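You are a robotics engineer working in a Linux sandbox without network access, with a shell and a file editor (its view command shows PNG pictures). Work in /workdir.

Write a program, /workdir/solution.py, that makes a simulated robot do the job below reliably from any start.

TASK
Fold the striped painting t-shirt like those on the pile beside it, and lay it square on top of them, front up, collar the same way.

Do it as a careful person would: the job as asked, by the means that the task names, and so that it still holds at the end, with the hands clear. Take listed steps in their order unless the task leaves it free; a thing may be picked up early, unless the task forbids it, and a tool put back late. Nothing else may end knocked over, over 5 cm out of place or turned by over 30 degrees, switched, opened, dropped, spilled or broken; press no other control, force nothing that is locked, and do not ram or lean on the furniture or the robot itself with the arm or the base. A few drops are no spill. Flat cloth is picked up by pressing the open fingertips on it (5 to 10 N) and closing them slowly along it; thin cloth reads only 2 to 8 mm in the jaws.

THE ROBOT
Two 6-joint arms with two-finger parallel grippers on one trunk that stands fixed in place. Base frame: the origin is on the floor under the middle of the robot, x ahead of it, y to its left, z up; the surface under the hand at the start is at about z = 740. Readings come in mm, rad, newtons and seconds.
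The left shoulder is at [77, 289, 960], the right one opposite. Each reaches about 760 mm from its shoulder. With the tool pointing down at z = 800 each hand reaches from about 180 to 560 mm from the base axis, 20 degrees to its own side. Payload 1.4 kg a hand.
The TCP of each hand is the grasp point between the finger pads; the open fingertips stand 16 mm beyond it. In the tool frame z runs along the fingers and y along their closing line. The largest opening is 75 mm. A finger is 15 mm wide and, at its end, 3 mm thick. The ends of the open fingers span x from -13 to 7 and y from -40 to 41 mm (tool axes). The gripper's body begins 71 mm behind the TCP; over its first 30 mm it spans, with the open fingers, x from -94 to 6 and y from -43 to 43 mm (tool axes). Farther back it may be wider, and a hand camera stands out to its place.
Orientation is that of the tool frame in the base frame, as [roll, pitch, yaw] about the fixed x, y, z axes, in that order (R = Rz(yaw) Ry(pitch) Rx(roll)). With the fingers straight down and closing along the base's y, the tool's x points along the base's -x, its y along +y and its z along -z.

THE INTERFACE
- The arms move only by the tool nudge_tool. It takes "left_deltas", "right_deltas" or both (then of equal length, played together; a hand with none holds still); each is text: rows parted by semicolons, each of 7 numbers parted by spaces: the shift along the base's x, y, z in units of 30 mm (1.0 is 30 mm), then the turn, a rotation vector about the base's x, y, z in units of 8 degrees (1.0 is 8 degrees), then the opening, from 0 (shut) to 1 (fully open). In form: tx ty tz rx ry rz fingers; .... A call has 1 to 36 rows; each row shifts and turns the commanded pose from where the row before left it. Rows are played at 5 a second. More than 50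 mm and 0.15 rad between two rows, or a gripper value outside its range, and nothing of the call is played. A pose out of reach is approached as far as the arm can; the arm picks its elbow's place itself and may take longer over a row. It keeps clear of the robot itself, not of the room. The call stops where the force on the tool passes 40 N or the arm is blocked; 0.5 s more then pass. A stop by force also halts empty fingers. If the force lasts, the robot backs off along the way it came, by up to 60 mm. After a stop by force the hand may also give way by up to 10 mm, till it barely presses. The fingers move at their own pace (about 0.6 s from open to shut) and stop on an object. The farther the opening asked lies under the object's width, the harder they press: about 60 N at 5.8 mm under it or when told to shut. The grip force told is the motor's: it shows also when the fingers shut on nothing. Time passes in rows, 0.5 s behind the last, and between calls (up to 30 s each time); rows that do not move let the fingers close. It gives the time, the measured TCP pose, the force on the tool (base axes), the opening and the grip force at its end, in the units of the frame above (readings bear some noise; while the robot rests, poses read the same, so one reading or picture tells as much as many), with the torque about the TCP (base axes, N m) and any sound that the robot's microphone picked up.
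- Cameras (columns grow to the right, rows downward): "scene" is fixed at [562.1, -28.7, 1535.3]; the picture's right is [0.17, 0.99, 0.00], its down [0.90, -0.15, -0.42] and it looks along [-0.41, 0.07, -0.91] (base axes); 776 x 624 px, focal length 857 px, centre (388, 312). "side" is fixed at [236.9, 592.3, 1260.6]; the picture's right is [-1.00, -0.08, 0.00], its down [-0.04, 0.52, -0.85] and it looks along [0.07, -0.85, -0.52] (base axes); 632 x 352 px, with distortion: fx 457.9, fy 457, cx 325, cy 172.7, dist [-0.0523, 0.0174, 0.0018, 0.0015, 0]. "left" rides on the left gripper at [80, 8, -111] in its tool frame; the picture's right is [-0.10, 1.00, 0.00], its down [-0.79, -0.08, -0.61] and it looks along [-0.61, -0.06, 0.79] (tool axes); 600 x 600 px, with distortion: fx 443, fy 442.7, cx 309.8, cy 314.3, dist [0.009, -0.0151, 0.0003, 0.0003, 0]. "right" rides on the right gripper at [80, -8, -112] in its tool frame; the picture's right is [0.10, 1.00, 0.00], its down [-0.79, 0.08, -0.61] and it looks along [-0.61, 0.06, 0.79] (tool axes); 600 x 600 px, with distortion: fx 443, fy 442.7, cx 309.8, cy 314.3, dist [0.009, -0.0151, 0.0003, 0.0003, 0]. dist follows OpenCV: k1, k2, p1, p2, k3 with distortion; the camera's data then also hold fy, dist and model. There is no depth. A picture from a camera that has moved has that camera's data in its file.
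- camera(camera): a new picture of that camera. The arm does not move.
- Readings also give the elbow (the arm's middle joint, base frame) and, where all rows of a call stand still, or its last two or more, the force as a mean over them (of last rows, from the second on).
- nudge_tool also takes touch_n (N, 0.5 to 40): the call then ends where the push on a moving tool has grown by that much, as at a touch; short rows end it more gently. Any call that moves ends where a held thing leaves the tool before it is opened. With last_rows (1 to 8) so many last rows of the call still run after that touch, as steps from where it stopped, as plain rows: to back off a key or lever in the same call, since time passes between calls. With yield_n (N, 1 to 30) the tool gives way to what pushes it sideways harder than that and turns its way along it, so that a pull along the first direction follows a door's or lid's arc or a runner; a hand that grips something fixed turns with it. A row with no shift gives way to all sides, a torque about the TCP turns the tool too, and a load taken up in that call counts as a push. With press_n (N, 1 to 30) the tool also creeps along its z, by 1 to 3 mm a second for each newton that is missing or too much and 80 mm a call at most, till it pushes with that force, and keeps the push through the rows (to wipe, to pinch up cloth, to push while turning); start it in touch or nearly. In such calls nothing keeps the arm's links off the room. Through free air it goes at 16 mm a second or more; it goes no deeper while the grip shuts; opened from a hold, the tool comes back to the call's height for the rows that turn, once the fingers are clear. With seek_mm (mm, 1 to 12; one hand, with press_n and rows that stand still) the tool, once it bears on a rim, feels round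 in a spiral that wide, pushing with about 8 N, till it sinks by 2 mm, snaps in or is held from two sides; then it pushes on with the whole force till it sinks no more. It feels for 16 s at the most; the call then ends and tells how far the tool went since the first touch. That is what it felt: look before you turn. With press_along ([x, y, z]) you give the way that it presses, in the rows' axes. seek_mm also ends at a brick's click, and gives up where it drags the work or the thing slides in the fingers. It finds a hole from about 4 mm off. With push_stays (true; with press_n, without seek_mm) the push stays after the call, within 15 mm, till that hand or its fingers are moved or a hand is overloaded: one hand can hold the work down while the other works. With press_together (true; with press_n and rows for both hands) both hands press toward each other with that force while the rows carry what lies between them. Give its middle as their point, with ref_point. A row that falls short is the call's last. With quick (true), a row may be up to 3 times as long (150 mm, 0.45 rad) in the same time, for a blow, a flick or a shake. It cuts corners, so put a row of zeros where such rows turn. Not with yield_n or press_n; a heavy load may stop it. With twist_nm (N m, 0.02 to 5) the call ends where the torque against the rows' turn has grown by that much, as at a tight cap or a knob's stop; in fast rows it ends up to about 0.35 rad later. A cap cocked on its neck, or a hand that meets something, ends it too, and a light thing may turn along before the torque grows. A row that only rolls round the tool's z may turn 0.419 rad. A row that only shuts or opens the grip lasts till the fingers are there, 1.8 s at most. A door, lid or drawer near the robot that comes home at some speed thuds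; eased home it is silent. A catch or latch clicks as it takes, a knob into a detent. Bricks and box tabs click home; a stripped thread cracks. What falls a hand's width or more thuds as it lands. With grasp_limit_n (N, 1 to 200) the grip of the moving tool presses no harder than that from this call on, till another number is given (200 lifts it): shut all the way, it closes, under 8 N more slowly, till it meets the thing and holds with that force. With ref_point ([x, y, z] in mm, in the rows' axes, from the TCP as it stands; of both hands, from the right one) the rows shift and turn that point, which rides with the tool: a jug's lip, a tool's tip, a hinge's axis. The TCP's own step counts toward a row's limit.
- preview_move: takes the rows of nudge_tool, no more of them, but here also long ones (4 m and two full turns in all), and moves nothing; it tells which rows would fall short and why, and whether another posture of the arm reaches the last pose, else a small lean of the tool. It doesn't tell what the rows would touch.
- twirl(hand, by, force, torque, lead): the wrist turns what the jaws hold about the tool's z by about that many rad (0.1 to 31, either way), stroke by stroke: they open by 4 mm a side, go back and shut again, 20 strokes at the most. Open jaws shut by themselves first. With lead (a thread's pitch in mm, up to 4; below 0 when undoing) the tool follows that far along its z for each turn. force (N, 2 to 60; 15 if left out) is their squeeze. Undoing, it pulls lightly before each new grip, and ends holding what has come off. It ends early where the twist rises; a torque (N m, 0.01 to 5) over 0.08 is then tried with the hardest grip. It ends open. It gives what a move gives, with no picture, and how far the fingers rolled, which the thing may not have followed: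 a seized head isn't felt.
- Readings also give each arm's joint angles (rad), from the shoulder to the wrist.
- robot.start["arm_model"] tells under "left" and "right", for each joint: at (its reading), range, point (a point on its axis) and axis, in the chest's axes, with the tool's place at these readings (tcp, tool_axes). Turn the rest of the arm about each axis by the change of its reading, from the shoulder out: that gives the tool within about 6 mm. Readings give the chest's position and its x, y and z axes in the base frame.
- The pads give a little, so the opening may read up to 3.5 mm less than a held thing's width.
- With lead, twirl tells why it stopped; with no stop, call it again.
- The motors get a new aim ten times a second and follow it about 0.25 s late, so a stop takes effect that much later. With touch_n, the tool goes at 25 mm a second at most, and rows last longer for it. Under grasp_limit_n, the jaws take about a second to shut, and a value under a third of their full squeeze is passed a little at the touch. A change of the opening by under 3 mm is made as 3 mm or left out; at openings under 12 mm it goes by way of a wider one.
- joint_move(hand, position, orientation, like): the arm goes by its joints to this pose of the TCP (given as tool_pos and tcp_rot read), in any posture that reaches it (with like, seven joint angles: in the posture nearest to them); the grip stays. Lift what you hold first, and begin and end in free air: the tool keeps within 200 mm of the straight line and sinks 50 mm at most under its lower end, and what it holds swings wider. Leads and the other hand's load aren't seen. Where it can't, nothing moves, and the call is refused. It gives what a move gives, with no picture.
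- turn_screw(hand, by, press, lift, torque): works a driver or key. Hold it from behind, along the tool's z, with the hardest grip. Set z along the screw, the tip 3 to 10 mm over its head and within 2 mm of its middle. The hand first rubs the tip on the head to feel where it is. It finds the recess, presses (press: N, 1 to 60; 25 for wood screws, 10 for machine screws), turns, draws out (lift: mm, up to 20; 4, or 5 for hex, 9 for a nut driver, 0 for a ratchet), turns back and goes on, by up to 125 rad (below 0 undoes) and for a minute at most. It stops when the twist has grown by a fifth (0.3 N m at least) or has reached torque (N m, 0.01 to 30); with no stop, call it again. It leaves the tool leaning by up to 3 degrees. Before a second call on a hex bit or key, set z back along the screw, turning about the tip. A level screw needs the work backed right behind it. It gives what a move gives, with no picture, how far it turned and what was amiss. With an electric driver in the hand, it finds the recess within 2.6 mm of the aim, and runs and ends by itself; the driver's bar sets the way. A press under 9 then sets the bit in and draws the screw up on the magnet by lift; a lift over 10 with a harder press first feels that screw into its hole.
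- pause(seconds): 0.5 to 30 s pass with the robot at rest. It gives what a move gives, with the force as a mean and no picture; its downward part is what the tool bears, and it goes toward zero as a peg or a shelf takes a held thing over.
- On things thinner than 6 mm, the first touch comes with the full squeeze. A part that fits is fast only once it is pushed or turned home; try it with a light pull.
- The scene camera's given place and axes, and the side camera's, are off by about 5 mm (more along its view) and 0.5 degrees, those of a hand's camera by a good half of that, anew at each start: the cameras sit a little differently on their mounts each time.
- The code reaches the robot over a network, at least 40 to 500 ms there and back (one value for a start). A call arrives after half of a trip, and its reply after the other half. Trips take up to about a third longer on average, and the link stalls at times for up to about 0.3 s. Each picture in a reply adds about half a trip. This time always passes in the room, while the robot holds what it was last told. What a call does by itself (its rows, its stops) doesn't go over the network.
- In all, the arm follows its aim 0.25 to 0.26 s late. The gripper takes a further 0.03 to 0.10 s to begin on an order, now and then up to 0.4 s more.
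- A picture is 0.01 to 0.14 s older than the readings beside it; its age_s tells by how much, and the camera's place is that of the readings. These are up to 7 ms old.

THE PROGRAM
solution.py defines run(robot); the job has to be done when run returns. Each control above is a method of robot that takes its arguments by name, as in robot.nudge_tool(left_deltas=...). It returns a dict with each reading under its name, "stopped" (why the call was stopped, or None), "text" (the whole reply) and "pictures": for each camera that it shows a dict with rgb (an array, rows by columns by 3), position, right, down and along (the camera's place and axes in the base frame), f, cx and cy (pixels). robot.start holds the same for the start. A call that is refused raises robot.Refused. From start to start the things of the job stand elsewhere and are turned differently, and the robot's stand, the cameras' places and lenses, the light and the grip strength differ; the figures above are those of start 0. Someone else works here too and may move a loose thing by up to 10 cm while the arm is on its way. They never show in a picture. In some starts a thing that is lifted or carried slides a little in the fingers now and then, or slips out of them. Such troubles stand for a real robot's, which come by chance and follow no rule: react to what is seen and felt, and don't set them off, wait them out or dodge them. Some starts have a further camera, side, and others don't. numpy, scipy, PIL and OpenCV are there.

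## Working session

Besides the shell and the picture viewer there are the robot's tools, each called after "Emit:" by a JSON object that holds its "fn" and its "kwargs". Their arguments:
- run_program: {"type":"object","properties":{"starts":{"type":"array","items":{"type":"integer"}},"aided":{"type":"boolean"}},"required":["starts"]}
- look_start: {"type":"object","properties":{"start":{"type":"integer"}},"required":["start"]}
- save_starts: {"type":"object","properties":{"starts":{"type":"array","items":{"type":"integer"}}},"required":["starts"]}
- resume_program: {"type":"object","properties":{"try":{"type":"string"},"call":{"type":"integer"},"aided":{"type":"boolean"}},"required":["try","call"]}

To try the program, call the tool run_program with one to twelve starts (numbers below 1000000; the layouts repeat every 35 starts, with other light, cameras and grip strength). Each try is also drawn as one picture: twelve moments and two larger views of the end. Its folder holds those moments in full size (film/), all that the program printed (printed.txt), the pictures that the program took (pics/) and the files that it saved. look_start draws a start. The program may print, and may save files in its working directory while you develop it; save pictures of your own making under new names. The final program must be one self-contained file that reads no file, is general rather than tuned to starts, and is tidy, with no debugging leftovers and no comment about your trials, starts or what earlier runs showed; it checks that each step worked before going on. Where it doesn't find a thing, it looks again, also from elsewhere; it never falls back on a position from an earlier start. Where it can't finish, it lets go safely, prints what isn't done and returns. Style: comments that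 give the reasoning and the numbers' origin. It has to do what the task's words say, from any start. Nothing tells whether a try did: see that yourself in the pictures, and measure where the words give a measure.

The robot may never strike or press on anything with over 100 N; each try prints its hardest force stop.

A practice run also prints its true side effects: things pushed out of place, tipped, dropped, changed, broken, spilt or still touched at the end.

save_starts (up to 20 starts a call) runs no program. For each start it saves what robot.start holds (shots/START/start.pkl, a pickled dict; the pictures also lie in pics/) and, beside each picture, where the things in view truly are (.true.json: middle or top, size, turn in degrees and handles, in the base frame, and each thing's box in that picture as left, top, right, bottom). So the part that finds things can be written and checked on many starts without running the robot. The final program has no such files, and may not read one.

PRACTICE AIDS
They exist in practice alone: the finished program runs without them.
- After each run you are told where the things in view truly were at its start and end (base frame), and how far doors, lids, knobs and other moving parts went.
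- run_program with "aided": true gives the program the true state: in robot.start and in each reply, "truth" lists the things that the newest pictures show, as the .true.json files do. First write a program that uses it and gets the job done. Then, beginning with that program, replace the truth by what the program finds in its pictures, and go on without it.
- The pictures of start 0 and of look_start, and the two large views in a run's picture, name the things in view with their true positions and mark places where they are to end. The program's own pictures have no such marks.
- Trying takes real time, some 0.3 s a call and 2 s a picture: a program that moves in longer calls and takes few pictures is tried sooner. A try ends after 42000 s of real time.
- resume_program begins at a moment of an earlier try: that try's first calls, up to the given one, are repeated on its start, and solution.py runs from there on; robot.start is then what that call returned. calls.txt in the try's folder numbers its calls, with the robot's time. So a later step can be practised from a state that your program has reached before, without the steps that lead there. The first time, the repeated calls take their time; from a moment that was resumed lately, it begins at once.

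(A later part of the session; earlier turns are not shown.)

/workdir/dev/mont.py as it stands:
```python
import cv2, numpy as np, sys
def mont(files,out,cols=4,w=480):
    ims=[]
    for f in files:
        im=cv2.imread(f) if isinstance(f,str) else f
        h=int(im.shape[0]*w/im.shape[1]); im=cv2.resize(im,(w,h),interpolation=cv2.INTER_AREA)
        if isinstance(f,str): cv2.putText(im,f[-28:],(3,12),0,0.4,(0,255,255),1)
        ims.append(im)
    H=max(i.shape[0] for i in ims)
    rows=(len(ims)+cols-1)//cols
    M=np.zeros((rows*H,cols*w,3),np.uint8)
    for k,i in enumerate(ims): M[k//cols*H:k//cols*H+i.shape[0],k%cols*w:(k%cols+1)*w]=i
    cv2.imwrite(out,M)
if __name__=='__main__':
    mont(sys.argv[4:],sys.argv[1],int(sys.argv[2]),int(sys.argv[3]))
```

```bash
cd /workdir && tail -8 runs/014_start1/log.txt | cut -c1-330; for s in 22 9 2 25 3 5; do echo == $s; grep -A16 "PILE turned" runs/014_start$s/log.txt | grep -v "^\.\.\|^\[" | cut -c1-200; grep "SHAPE S3" runs/014_start$s/log.txt; done; for s in 7 8 17 4; do echo == $s; grep -A8 SLIDE runs/014_start$s/log.txt | cut -c1-300; done
```

```text
.. hover slack/stand/table/gap [ 7. 27. 65. 27.] rows [11, 15, 15, 14] of 16 end [ 214. -113.  786.   -6.  -33.   -2.  568. -103.  779.   11.   22.    1.]
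[hover] rows 19 t=25.1 real 10  
     off [-1.   0.2 -0.5 -1.  -2.4 -5.3] F [-7.5, 9.8, 0.4] [11.7, 4.6, -2.1] w [45. 45.]
    shirt [181.5 -12.4   0.9] [99, 98, 99, 100, 100, 100, 98, 100] [ 0.4  0.2  1.2  2.4 -0.   2.7 -0.  -0.4  0.5 -1.   1.1 -2.3]
.. pinch slack/stand/table/gap [ 8. 13. 36. 20.] rows [0, 6, 3, 0] of 12 end [ 215. -116.  750.   -5.  -30.   -0.  569. -105.  743.   11.   17.    0.]
[pinch] rows 12 t=31.1 real 98 stopped in row 10 (left hand): the held thing left the tool; the commanded pose is now the measured one ['stopped in row 10 (left hand): the held thing left the tool; the commanded pose is now the measured one']
     tips [ 211.7 -113.2  754.   564.7 -105.9  745. ] w [7.9 7.9]
FAILED a move was stopped: stopped in row 10 (left hand): the held thing left the tool; the commanded pose is now the measured one
== 22
    PILE turned [ 364.7 -224.4   45.8  223.7  185.5] meant [ 410.6 -169.6   76.9  226.4  184.4] [ 57.4 100. ]
    pinch [370.6   5.3 530.7 -31.6] [-58.1  20.    0.   28.9  10.3   0. ] off yaw [0. 0.]
     off [-2.4  4.  -0.6  1.8 -0.8  0.3] F [-1.9, 2.3, 1.2] [7.9, 5.5, 1.1] w [39.7 39.4]
     off [-2.5  5.  -1.  -2.9 -4.7 -4.9] F [-2.9, 0.6, 13.5] [-1.1, -1.6, 10.2] w [0.  1.9]
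    RETRY [0]
     off [-1.1  6.5 -2.5 -3.  -4.8 -4.9] F [-3.4, 2.0, 18.6] [4.5, 1.6, 9.4] w [0.  1.9]
    RETRY [0]
     off [ 0.7  9.3 -3.5 -3.2 -5.  -5. ] F [-2.9, 3.1, 20.8] [-3.2, -2.0, 9.0] w [0.  1.9]
    RETRY [0]
    SHAPE S3 angle -13.1 ends [ 66.3 510.6] corners [352.6  73.7 530.7  90.8] [337.9 508.7 530.1 499.8] widths [178.5 173.9 173.4 186.7 194.3]
== 9
    PILE turned [ 450.2 -175.6   72.8  224.3  187. ] meant [ 459.4 -146.4   76.6  225.5  185.6] [ 77.9 100. ]
    pinch [418.4  32.5 575.5  -4.5] [-58.4  24.9   0.   28.8  27.8   0. ] off yaw [0.  0.2]
     off [-1.8  1.4  1.1 -1.7 -1.  -7.2] F [-5.1, 3.4, 1.9] [5.6, 3.4, 0.3] w [40.1 39.8]
     off [-0.3 -1.3  2.2  1.5 -0.4  0.1] F [-3.9, 1.9, 12.3] [-1.4, -2.5, 10.8] w [0.  4.4]
    RETRY [0]
     off [-0.4  1.4 -1.2  1.7 -0.4  0.2] F [-3.8, 2.7, 16.1] [2.0, 0.3, 10.8] w [0.  4.4]
    RETRY [0]
     off [-0.4  3.1 -3.2  1.7 -0.2  0.2] F [-4.2, 2.4, 18.3] [1.8, 0.0, 10.8] w [0.  4.4]
    RETRY [0]
    SHAPE S3 angle -13.4 ends [101.8 513. ] corners [392.4 128.4 567.5 114.7] [386.7 511.8 567.9 509.1] widths [171.3 176.5 174.6 182.1 180.6]
== 2
    PILE turned [ 403.6 -193.1   73.9  234.5  194. ] meant [ 418.7 -159.    76.3  227.9  187.2] [69.6 98.3]
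    pinch [378.4   9.8 532.9 -27.6] [-58.7  20.    0.   28.3  15.8   0. ] off yaw [0. 0.]
     off [ 0.8  2.3  0.9  1.5 -0.   3.4] F [-5.4, 5.2, 0.1] [8.8, 4.0, -0.3] w [40.  39.8]
     off [-3.9  1.8 -0.5 -0.3 -5.9 -2.2] F [-3.5, 1.3, 11.2] [1.2, 0.4, 10.3] w [1.7 0. ]
    RETRY [1]
     off [-4.1  1.7 -0.5 -4.2 -2.9 -3.2] F [-2.8, 2.4, 12.0] [2.5, 0.4, 13.5] w [1.7 1.9]
    S4 free 405 span 137 off 1 reach 213
     off [ 0.7  3.1 -3.1  1.9  1.8 -1.5] F [-4.5, 9.4, -5.6] [3.9, 1.3, 3.0] w [1.  1.9]
    SHAPE S3 angle -13.7 ends [ 83.9 515.7] corners [358.2  83.9 530.9 100.6] [352.1 514.7 532.1 510.5] widths [174.6 172.7 173.2 181.  174.2]
== 25
    PILE turned [ 401.5 -227.3   57.5  232.4  189.1] meant [ 430.5 -162.8   77.8  228.6  185.9] [58.4 89.5]
    pinch [391.5   8.9 541.8 -23.1] [-57.2  23.4   0.   29.8  18.1   0. ] off yaw [0. 0.]
     off [-5.3  4.2  5.4  0.3 -2.9 -0.4] F [-3.7, 4.1, 0.9] [2.7, 1.5, 1.0] w [44.1 43.7]
     off [-7.1 -0.2  1.1 -2.8 -5.1 -2.7] F [-3.2, 1.6, 11.6] [-6.1, -4.1, 9.2] w [2.3 0. ]
    RETRY [1]
     off [-7.  -0.2  1.1 -2.4 -1.4 -3.7] F [-2.0, 1.3, 11.9] [-2.8, -1.7, 13.6] w [2.3 1.5]
    S4 free 405 span 129 off 3 reach 255
     off [ 0.6  5.3  2.8  1.   1.8 -2.6] F [-4.4, 14.0, -5.8] [2.4, 0.5, 1.7] w [2.3 1.5]
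    SHAPE S3 angle -12.2 ends [ 71.1 509.3] corners [372.3  73.  542.5  92.8] [358.6 506.3 539.7 501.5] widths [171.5 169.9 175.  182.2 181.3]
== 3
    PILE turned [ 410.7 -211.9   72.6  225.7  192.9] meant [ 420.9 -165.2   77.5  227.4  187.1] [68.2 92.2]
    pinch [377.2   8.7 538.8 -26.7] [-57.6  21.7  -0.   29.8  15.3   0. ] off yaw [-0.1  0.2]
     off [-0.4  4.8 -0.  -0.7 -1.4  3.5] F [0.1, 0.6, 1.2] [2.5, 1.6, 0.9] w [40.3 39.6]
     off [-5.3  2.7  0.3 -3.  -2.6 -2.9] F [-3.4, 2.3, 12.7] [3.4, 1.4, 9.5] w [4.6 1.7]
    S4 free 407 span 143 off 3 reach 257
   PREVIEW 0 left hand would fall short: row 26 (row 26: the arm would meet the other arm; short by 15.0 mm and 0.052 rad; no clear posture reaches the last pose from here)
     off [ 2.   4.7  0.2 -2.4  2.2 -1.3] F [4.1, -10.1, 3.4] [3.9, -0.4, 2.6] w [3.  1.7]
     off [ 0.9 -3.6 -2.7 -4.6 -1.9  0.6] F [3.6, -6.0, 0.1] [-6.4, -2.6, -1.1] w [3.  1.7]
    SHAPE S3 angle -12.5 ends [ 68.4 508.9] corners [359.3  77.2 538.5  88.8] [354.6 508.9 538.5 499.2] widths [177.4 179.4 177.5 181.4 183.3]
== 5
    PILE turned [ 407.7 -198.3   73.7  229.8  187.9] meant [ 416.5 -165.1   76.9  228.4  187.3] [74.1 89.5]
    pinch [377.8   8.6 539.3 -28.5] [-58.1  20.    0.   28.9  16.1   0. ] off yaw [ 0. -0.]
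     off [ 2.3  2.7 -3.2 -0.6  1.2  6. ] F [-4.9, 4.3, 0.1] [1.0, 0.1, 1.8] w [39.7 40.1]
     off [-4.   0.3 -1.2 -6.7 -4.7 -5.1] F [-3.7, 1.8, 11.7] [2.5, 0.6, 9.6] w [4.2 2.1]
    S4 free 398 span 144 off 6 reach 246
   PREVIEW 0 left hand would fall short: row 24 (row 24: the arm would meet the other arm; short by 15.0 mm and 0.035 rad; no clear posture reaches the last pose from here)
   PREVIEW 10 left hand would fall short: row 25 (row 25: the arm would meet the other arm; short by 11.0 mm and 0.035 rad; no clear posture reaches the last pose from here)
     off [ 3.9  0.8 -3.3 -4.   3.2 -3. ] F [-3.8, 13.4, -5.5] [7.1, -0.3, 3.9] w [4.  2.1]
     off [ 1.9 -2.3 -2.9 -6.4 -0.   1.3] F [3.9, -6.9, -0.1] [-4.8, -2.2, -0.9] w [4.  2.1]
    SHAPE S3 angle -13.1 ends [ 72.6 503.9] corners [359.   79.5 538.4  94. ] [358.2 503.5 539.7 494.7] widths [178.5 178.9 178.9 179.9 172.2]
== 7
    SLIDE [-56 -28] [274.2 182.1 273.9 -52.9]
   PREVIEW 0 left hand would fall short: row 23, 24 (row 23: the arm would meet the robot's body; short by 8.0 mm and 0.087 rad; another posture of the arm reaches the last pose)
right hand would fall short: row 24 (row 24: the arm would meet the other arm; short by 7.0 mm and 0.175 rad; another posture of the arm reaches the last pose)
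   PREVIEW 10 left hand would fall short: row 23, 24, 25, 26, 27, 28, 29 (row 23: the arm would meet the robot's body; short by 12.0 mm and 0.105 rad; another posture of the arm reaches the last pose)
   PREVIEW 22 right hand would fall short: row 27, 28 (row 27: the arm would meet the other arm; short by 10.0 mm and 0.087 rad; another posture of the arm reaches the last pose)
.. slide slack/stand/table/gap [14. 27. 12.  9.] rows [0, 25, 25, 27] of 33 end [314. 182. 880. -55.  -1.  -6. 314. -53. 880.  48.  -4.   5.]
[slide] rows 36 t=23.7 real 110  ['right hand out of reach, approached as far as the arm can: row 32 (row 32: the arm would meet the other arm; short by 10.0 mm and 0.087 rad)']
     tips [216.2 152.8 747.8 213.  -77.7 746.9] w [49.  48.7]
FAILED a move was stopped: out of reach
== 8
    SLIDE [-40  -8] [257.8 174.6 258.  -55.5]
   PREVIEW 0 left hand would fall short: row 21, 22 (row 21: the arm would meet the robot's body; short by 6.0 mm and 0.07 rad; another posture of the arm reaches the last pose)
right hand would fall short: row 26 (row 26: the arm would meet the other arm; short by 8.0 mm and 0.122 rad; another posture of the arm reaches the last pose)
   PREVIEW 10 left hand would fall short: row 21, 22, 23, 24, 25, 26, 27 (row 21: the arm would meet the robot's body; short by 6.0 mm and 0.07 rad; another posture of the arm reaches the last pose)
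   PREVIEW 22 left hand would fall short: row 23, 24, 25 (row 23: the arm would meet the other arm; short by 3.0 mm and 0.052 rad; another posture of the arm reaches the last pose)
right hand would fall short: row 25, 26 (row 25: the arm would meet the other arm; short by 9.0 mm and 0.105 rad; another posture of the arm reaches the last pose)
.. slide slack/stand/table/gap [13. 22. 18. 11.] rows [0, 25, 23, 24] of 31 end [298. 175. 880. -48.  -3.  -7. 298. -56. 880.  55.  -1.   4.]
[slide] rows 36 t=28.3 real 109  ['right hand out of reach, approached as far as the arm can: row 29 (row 29: the arm would meet the other arm; short by 9.0 mm and 0.087 rad)']
     tips [217.9 167.2 746.5 214.9 -60.6 750.9] w [49.1 48.8]
== 17
    SLIDE [-52 -40] [267.3 192.4 273.2 -45.2]
   PREVIEW 0 left hand would fall short: row 24, 25, 26 (row 24: the arm would meet the robot's body; short by 7.0 mm and 0.07 rad; another posture of the arm reaches the last pose)
right hand would fall short: row 26 (row 26: the arm would meet the other arm; short by 6.0 mm and 0.192 rad; another posture of the arm reaches the last pose)
   PREVIEW 10 left hand would fall short: row 23, 24, 25, 26, 27, 28, 29 (row 23: the arm would meet the robot's body; short by 4.0 mm and 0.052 rad; another posture of the arm reaches the last pose)
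right hand would fall short: row 29, 30 (row 29: the arm would meet the robot's body; short by 5.0 mm and 0.14 rad; another posture of the arm reaches the last pose)
   PREVIEW 22 right hand would fall short: row 28, 29 (row 28: the arm would meet the other arm; short by 10.0 mm and 0.087 rad; another posture of the arm reaches the last pose)
.. slide slack/stand/table/gap [13. 23. 17. 12.] rows [0, 28, 26, 27] of 34 end [307. 192. 880. -48.  -3.  -6. 313. -45. 880.  56.  -2.   3.]
[slide] rows 36 t=26.7 real 130  ['right hand out of reach, approached as far as the arm can: row 32 (row 32: the arm would meet the other arm; short by 9.0 mm and 0.087 rad)']
     tips [213.9 149.4 748.3 217.6 -79.5 750.2] w [50.2 48.8]
== 4
    SLIDE [-68 -28] [283.2 198.4 285.7 -33.3]
   PREVIEW 0 left hand would fall short: row 24, 25, 26, 27, 28, 29, 30, 31 (row 24: the arm would meet the robot's body; short by 5.0 mm and 0.052 rad; another posture of the arm reaches the last pose)
right hand would fall short: row 29, 30, 31 (row 29: the arm would meet the robot's body; short by 3.0 mm and 0.052 rad; another posture of the arm reaches the last pose)
   PREVIEW 10 left hand would fall short: row 24, 25, 26, 27, 28, 29, 30 (row 24: the arm would meet the robot's body; short by 6.0 mm and 0.07 rad; another posture of the arm reaches the last pose)
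right hand would fall short: row 31 (row 31: the arm would meet the robot's body; short by 6.0 mm and 0.052 rad; another posture of the arm reaches the last pose)
   PREVIEW 22 left hand would fall short: row 25, 26, 27 (row 25: the arm would meet the other arm; short by 3.0 mm and 0.07 rad; another posture of the arm reaches the last pose)
right hand would fall short: row 29, 30 (row 29: the arm would meet the other arm; short by 4.0 mm and 0.035 rad; another posture of the arm reaches the last pose)
.. slide slack/stand/table/gap [13. 23. 11. 11.] rows [0, 27, 27, 29] of 35 end [323. 198. 880. -52.  -3.  -6. 326. -33. 880.  50.  -5.   3.]
[slide] rows 36 t=25.5 real 102  ['left hand out of reach, approached as far as the arm can: row 28 (row 28: the arm would meet the other arm; short by 3.0 mm and 0.07 rad)']
```

```bash
cd /workdir && python3 dev/mont.py /tmp/m.png 4 480 $(python3 dev/picat.py hover3:left,pinch3:left,hover3:right,pinch3:right runs/014_start22 runs/014_start9 runs/014_start18 runs/014_start25)
```

```text
(no output)
```

View /tmp/m.png

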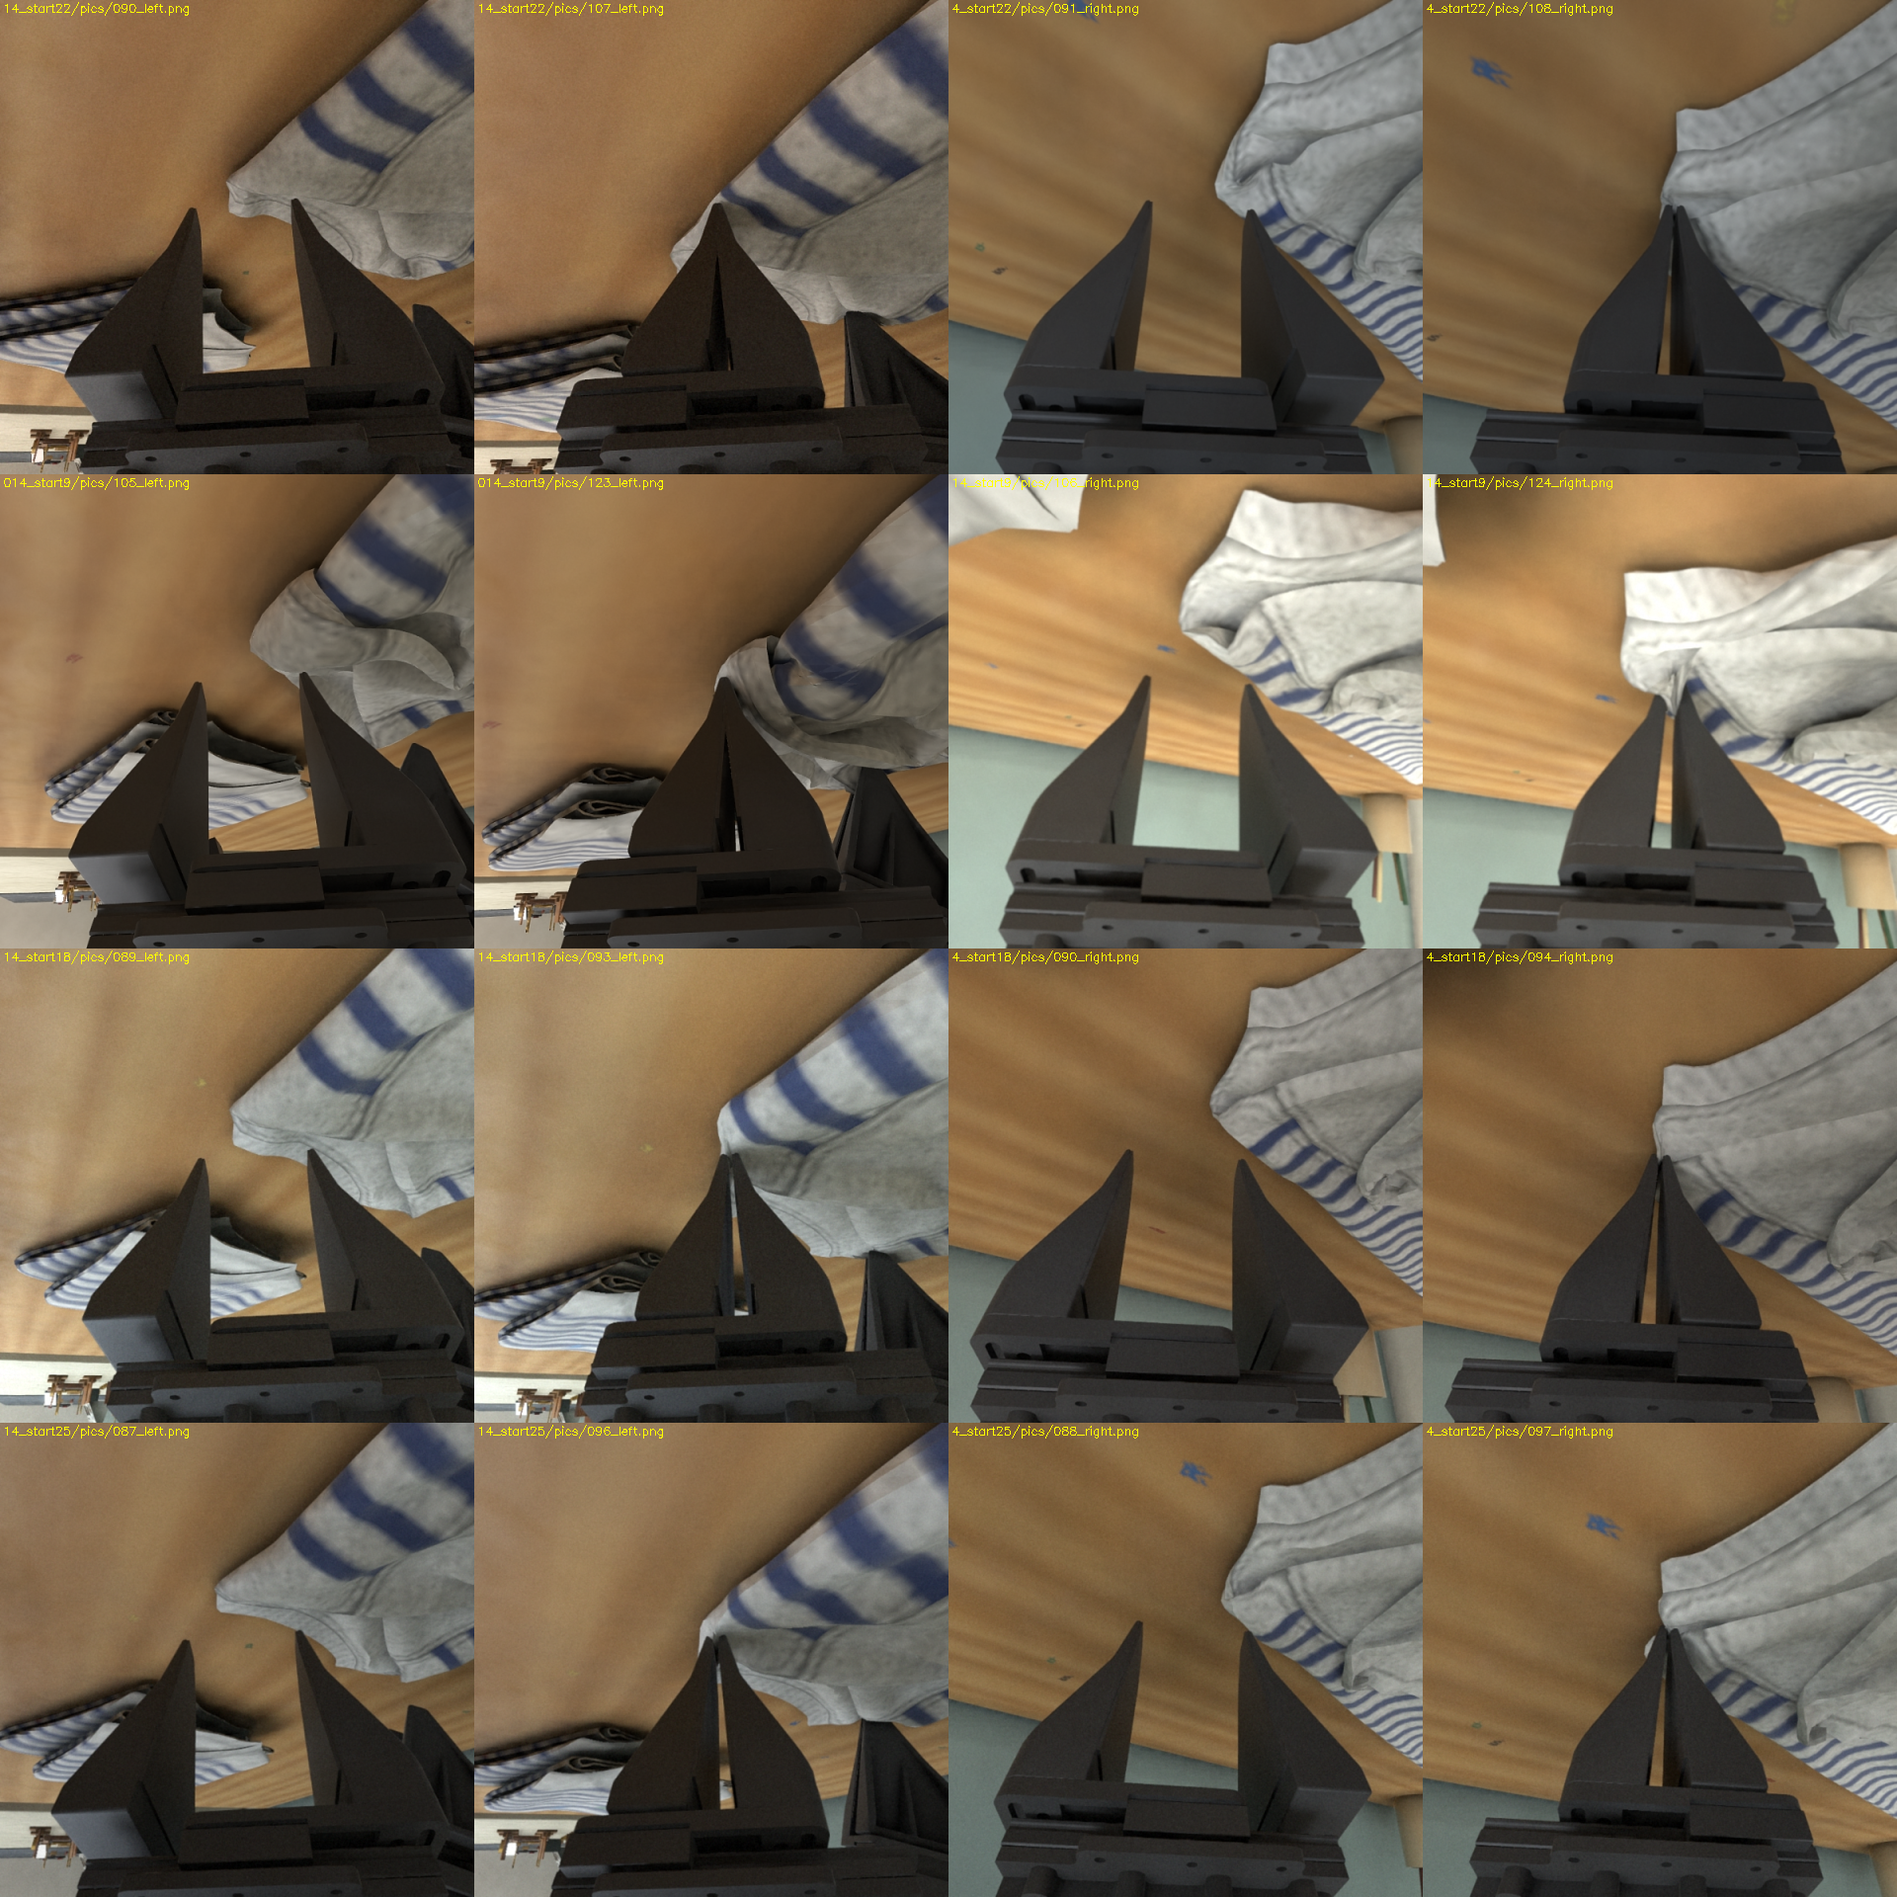

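```bash
cd /workdir && cat dev/crop.py; python3 dev/crop.py /tmp/m.png 4 280,620,-90,180 1.4 runs/014_start{2,5,18,3,25,22,9}/top*_S3.png runs/014_start18/top*_R1.png
```

```text
import cv2, numpy as np, sys, glob
# crop.py OUT cols x0,x1,y0,y1 scale files ; top maps are x up,y left; CORNER=(130,-720), 660x1260
out, cols = sys.argv[1], int(sys.argv[2]); x0,x1,y0,y1 = map(int, sys.argv[3].split(',')); sc=float(sys.argv[4])
ims=[]
for f in sys.argv[5:]:
    im=cv2.imread(f); H,W=im.shape[:2]
    r0,r1=H-(x1-130),H-(x0-130); c0,c1=W-(y1+720),W-(y0+720)
    c=im[max(r0,0):r1,max(c0,0):c1].copy(); c=cv2.resize(c,None,fx=sc,fy=sc,interpolation=cv2.INTER_AREA if sc<1 else cv2.INTER_CUBIC)
    for x in range((x0//100+1)*100,x1,100): cv2.line(c,(0,int((x1-x)*sc)),(8,int((x1-x)*sc)),(0,255,255),1); cv2.putText(c,str(x),(10,int((x1-x)*sc)+4),0,.35,(0,255,255),1)
    for y in range((y0//100+1)*100,y1,100): cv2.line(c,(int((y1-y)*sc),c.shape[0]-8),(int((y1-y)*sc),c.shape[0]),(0,255,255),1); cv2.putText(c,str(y),(int((y1-y)*sc)-10,c.shape[0]-10),0,.35,(0,255,255),1)
    cv2.putText(c,f.replace('runs/',''),(40,12),0,.4,(0,255,255),1); ims.append(c)
h,w=ims[0].shape[:2]; rows=(len(ims)+cols-1)//cols
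M=np.zeros((rows*h,cols*w,3),np.uint8)
for k,i in enumerate(ims): M[k//cols*h:k//cols*h+i.shape[0],k%cols*w:k%cols*w+i.shape[1]]=i
cv2.imwrite(out,M)
```

View /tmp/m.png

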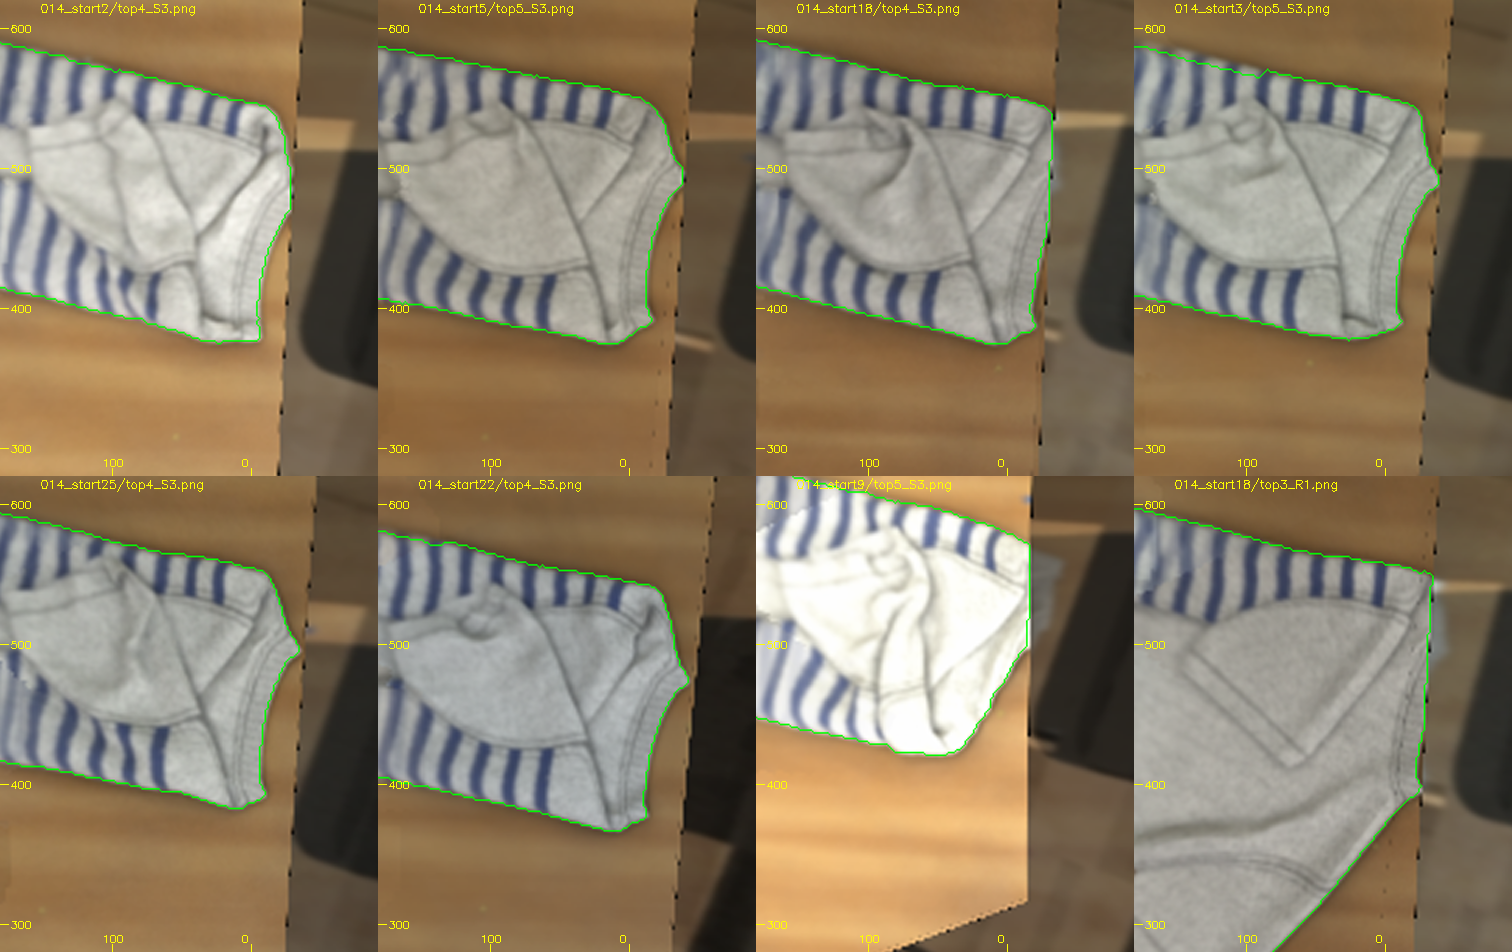

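```bash
cd /workdir && python3 dev/mont.py /tmp/m.png 4 480 $(python3 dev/picat.py drag1:scene,drag1:side,drag1:left,drag1:right runs/014_start18 runs/014_start3 runs/014_start25 runs/014_start2)
```

```text
(no output)
```

View /tmp/m.png

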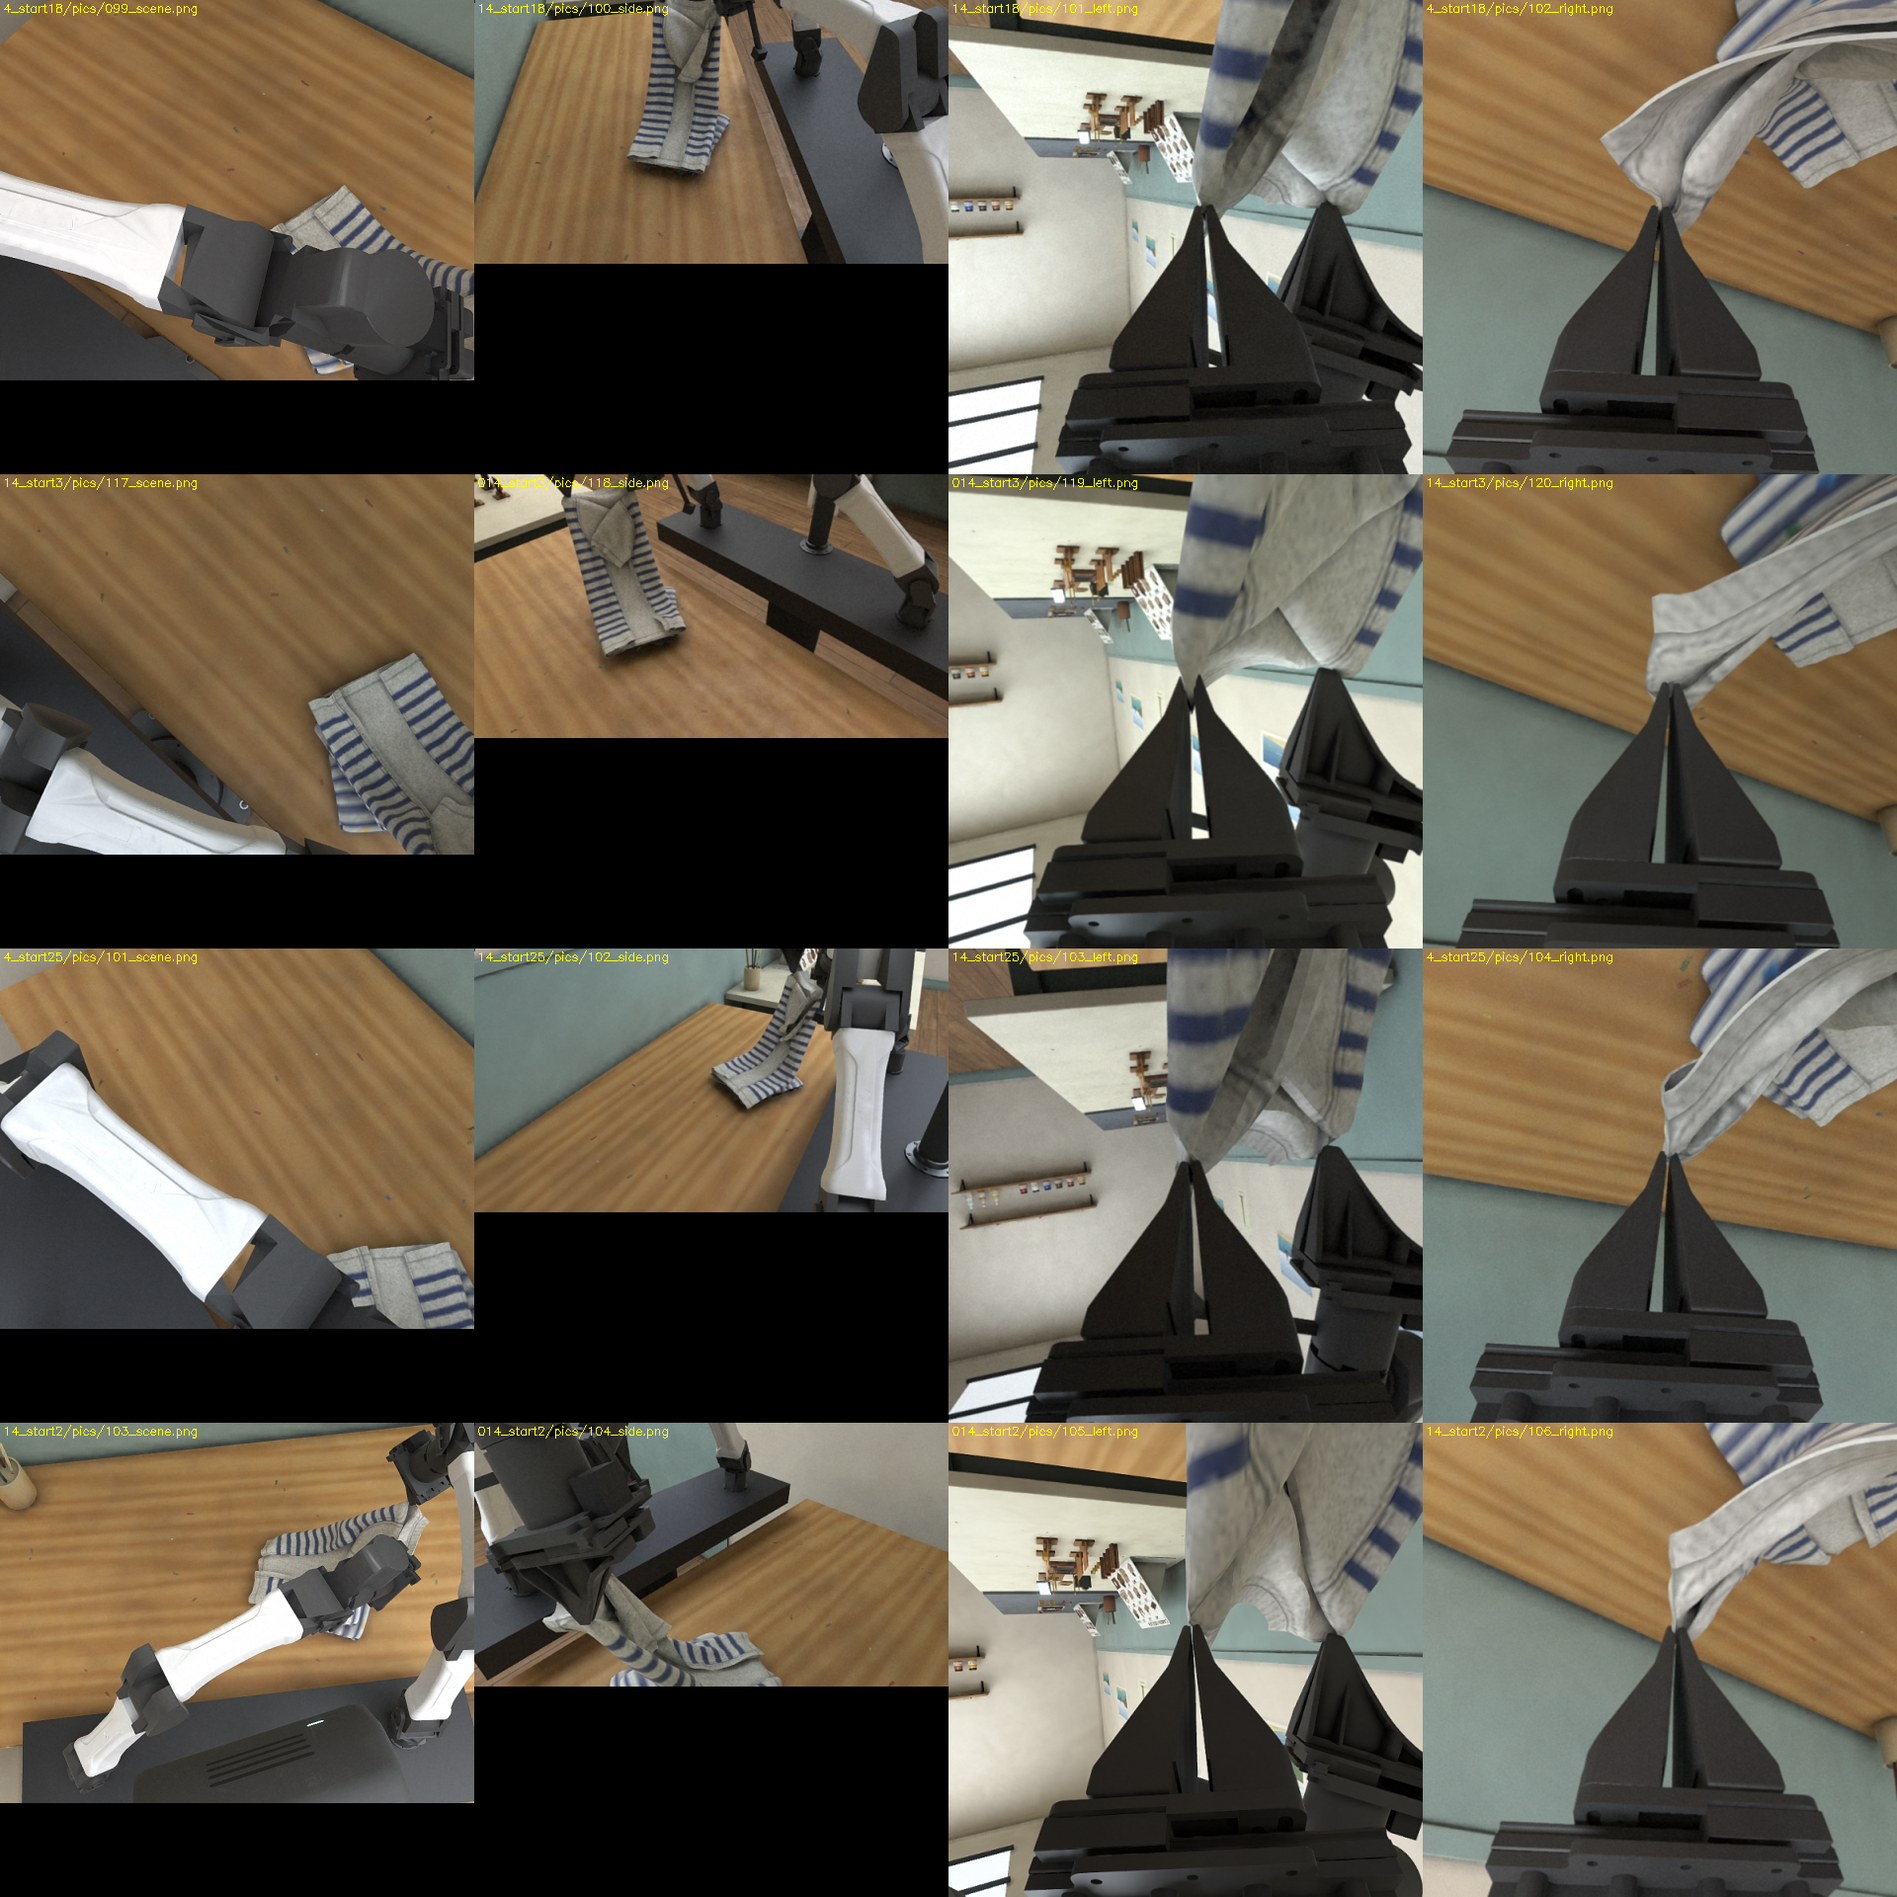

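```bash
cd /workdir && cat dev/ortho.py; python3 dev/ortho.py /tmp/m.png 5 250,620,-330,20,786,1 $(python3 dev/picat.py drag1:scene runs/014_start{18,3,25,2,5}) $(python3 dev/picat.py drag1:side runs/014_start{18,3,25,2,5})  $(python3 dev/picat.py see_pile3:right runs/014_start{18,3,25,2,5}) $(python3 dev/picat.py drag1:right runs/014_start{18,3,25,2,5}); grep -h "^\.\. drag" runs/014_start{18,3,25,2,5}/log.txt
```

```text
import json,numpy as np,cv2,sys,glob,os
def cam(f):
    j=json.load(open(f[:-4]+'.json')); j['rgb']=cv2.imread(f)[:,:,::-1]; return j
def proj(c,P):
    d=P-np.array(c['position']); x=d@np.array(c['right']); y=d@np.array(c['down']); z=d@np.array(c['along'])
    zz=np.maximum(z,1); x=x/zz;y=y/zz; r=x*x+y*y; ok=(z>1)&(r<2.5)
    if c.get('dist'):
        k1,k2,p1,p2,k3=c['dist']; s=1+r*(k1+r*(k2+r*k3)); x,y=x*s+2*p1*x*y+p2*(r+2*x*x),y*s+p1*(r+2*y*y)+2*p2*x*y
    return np.where(ok,c['cx']+c['f']*x,-1),np.where(ok,c['cy']+c.get('fy',c['f'])*y,-1)
def ortho(c,x0=120,x1=720,y0=-350,y1=400,z=744,s=1.):
    X,Y=np.meshgrid(np.arange(x1,x0,-s),np.arange(y1,y0,-s),indexing='ij')
    u,v=proj(c,np.dstack([X,Y,0*X+z]))
    return cv2.remap(np.ascontiguousarray(c['rgb']),u.astype('f4'),v.astype('f4'),cv2.INTER_LINEAR)
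if __name__=='__main__':
    out,cols,box=sys.argv[1],int(sys.argv[2]),[float(x) for x in sys.argv[3].split(',')]
    ims=[]
    for f in sys.argv[4:]:
        im=ortho(cam(f),*box).copy(); s=box[5]
        for x in range(0,900,100):
            for y in range(-700,700,100): cv2.circle(im,(int((box[3]-y)/s),int((box[1]-x)/s)),2,(0,255,0),-1)
        cv2.putText(im,f.split('/')[-3][4:]+' '+os.path.basename(f)[:-4],(3,14),0,.5,(255,255,0),1); ims.append(im)
    while len(ims)%cols: ims.append(0*ims[0])
    cv2.imwrite(out,np.vstack([np.hstack(ims[i:i+cols]) for i in range(0,len(ims),cols)])[:,:,::-1])
.. drag slack/stand/table/gap [  8. 126.  80.  37.] rows [24, 0, 0, 0] of 26 end [ 287. -339. 1032.  -68.   63.   -5.  413. -386. 1032.   21.   18.   -3.]
.. drag slack/stand/table/gap [  6. 129.  82.  25.] rows [5, 0, 0, 25] of 26 end [ 295. -350. 1032.  -65.   66.   -3.  432. -393. 1032.   24.   17.   -2.]
.. drag slack/stand/table/gap [  8. 153.  86.  16.] rows [5, 0, 0, 0] of 27 end [ 263. -330. 1032.  -77.   61.    2.  372. -399. 1032.    9.   15.    0.]
.. drag slack/stand/table/gap [  5. 139.  97.  17.] rows [9, 0, 0, 1] of 24 end [ 306. -287. 1067.  -62.   59.   -1.  437. -325. 1067.   25.   19.   -4.]
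.. drag slack/stand/table/gap [  8. 123.  82.  37.] rows [3, 0, 0, 0] of 25 end [ 302. -327. 1032.  -63.   61.   -5.  440. -368. 1032.   25.   19.   -4.]
```

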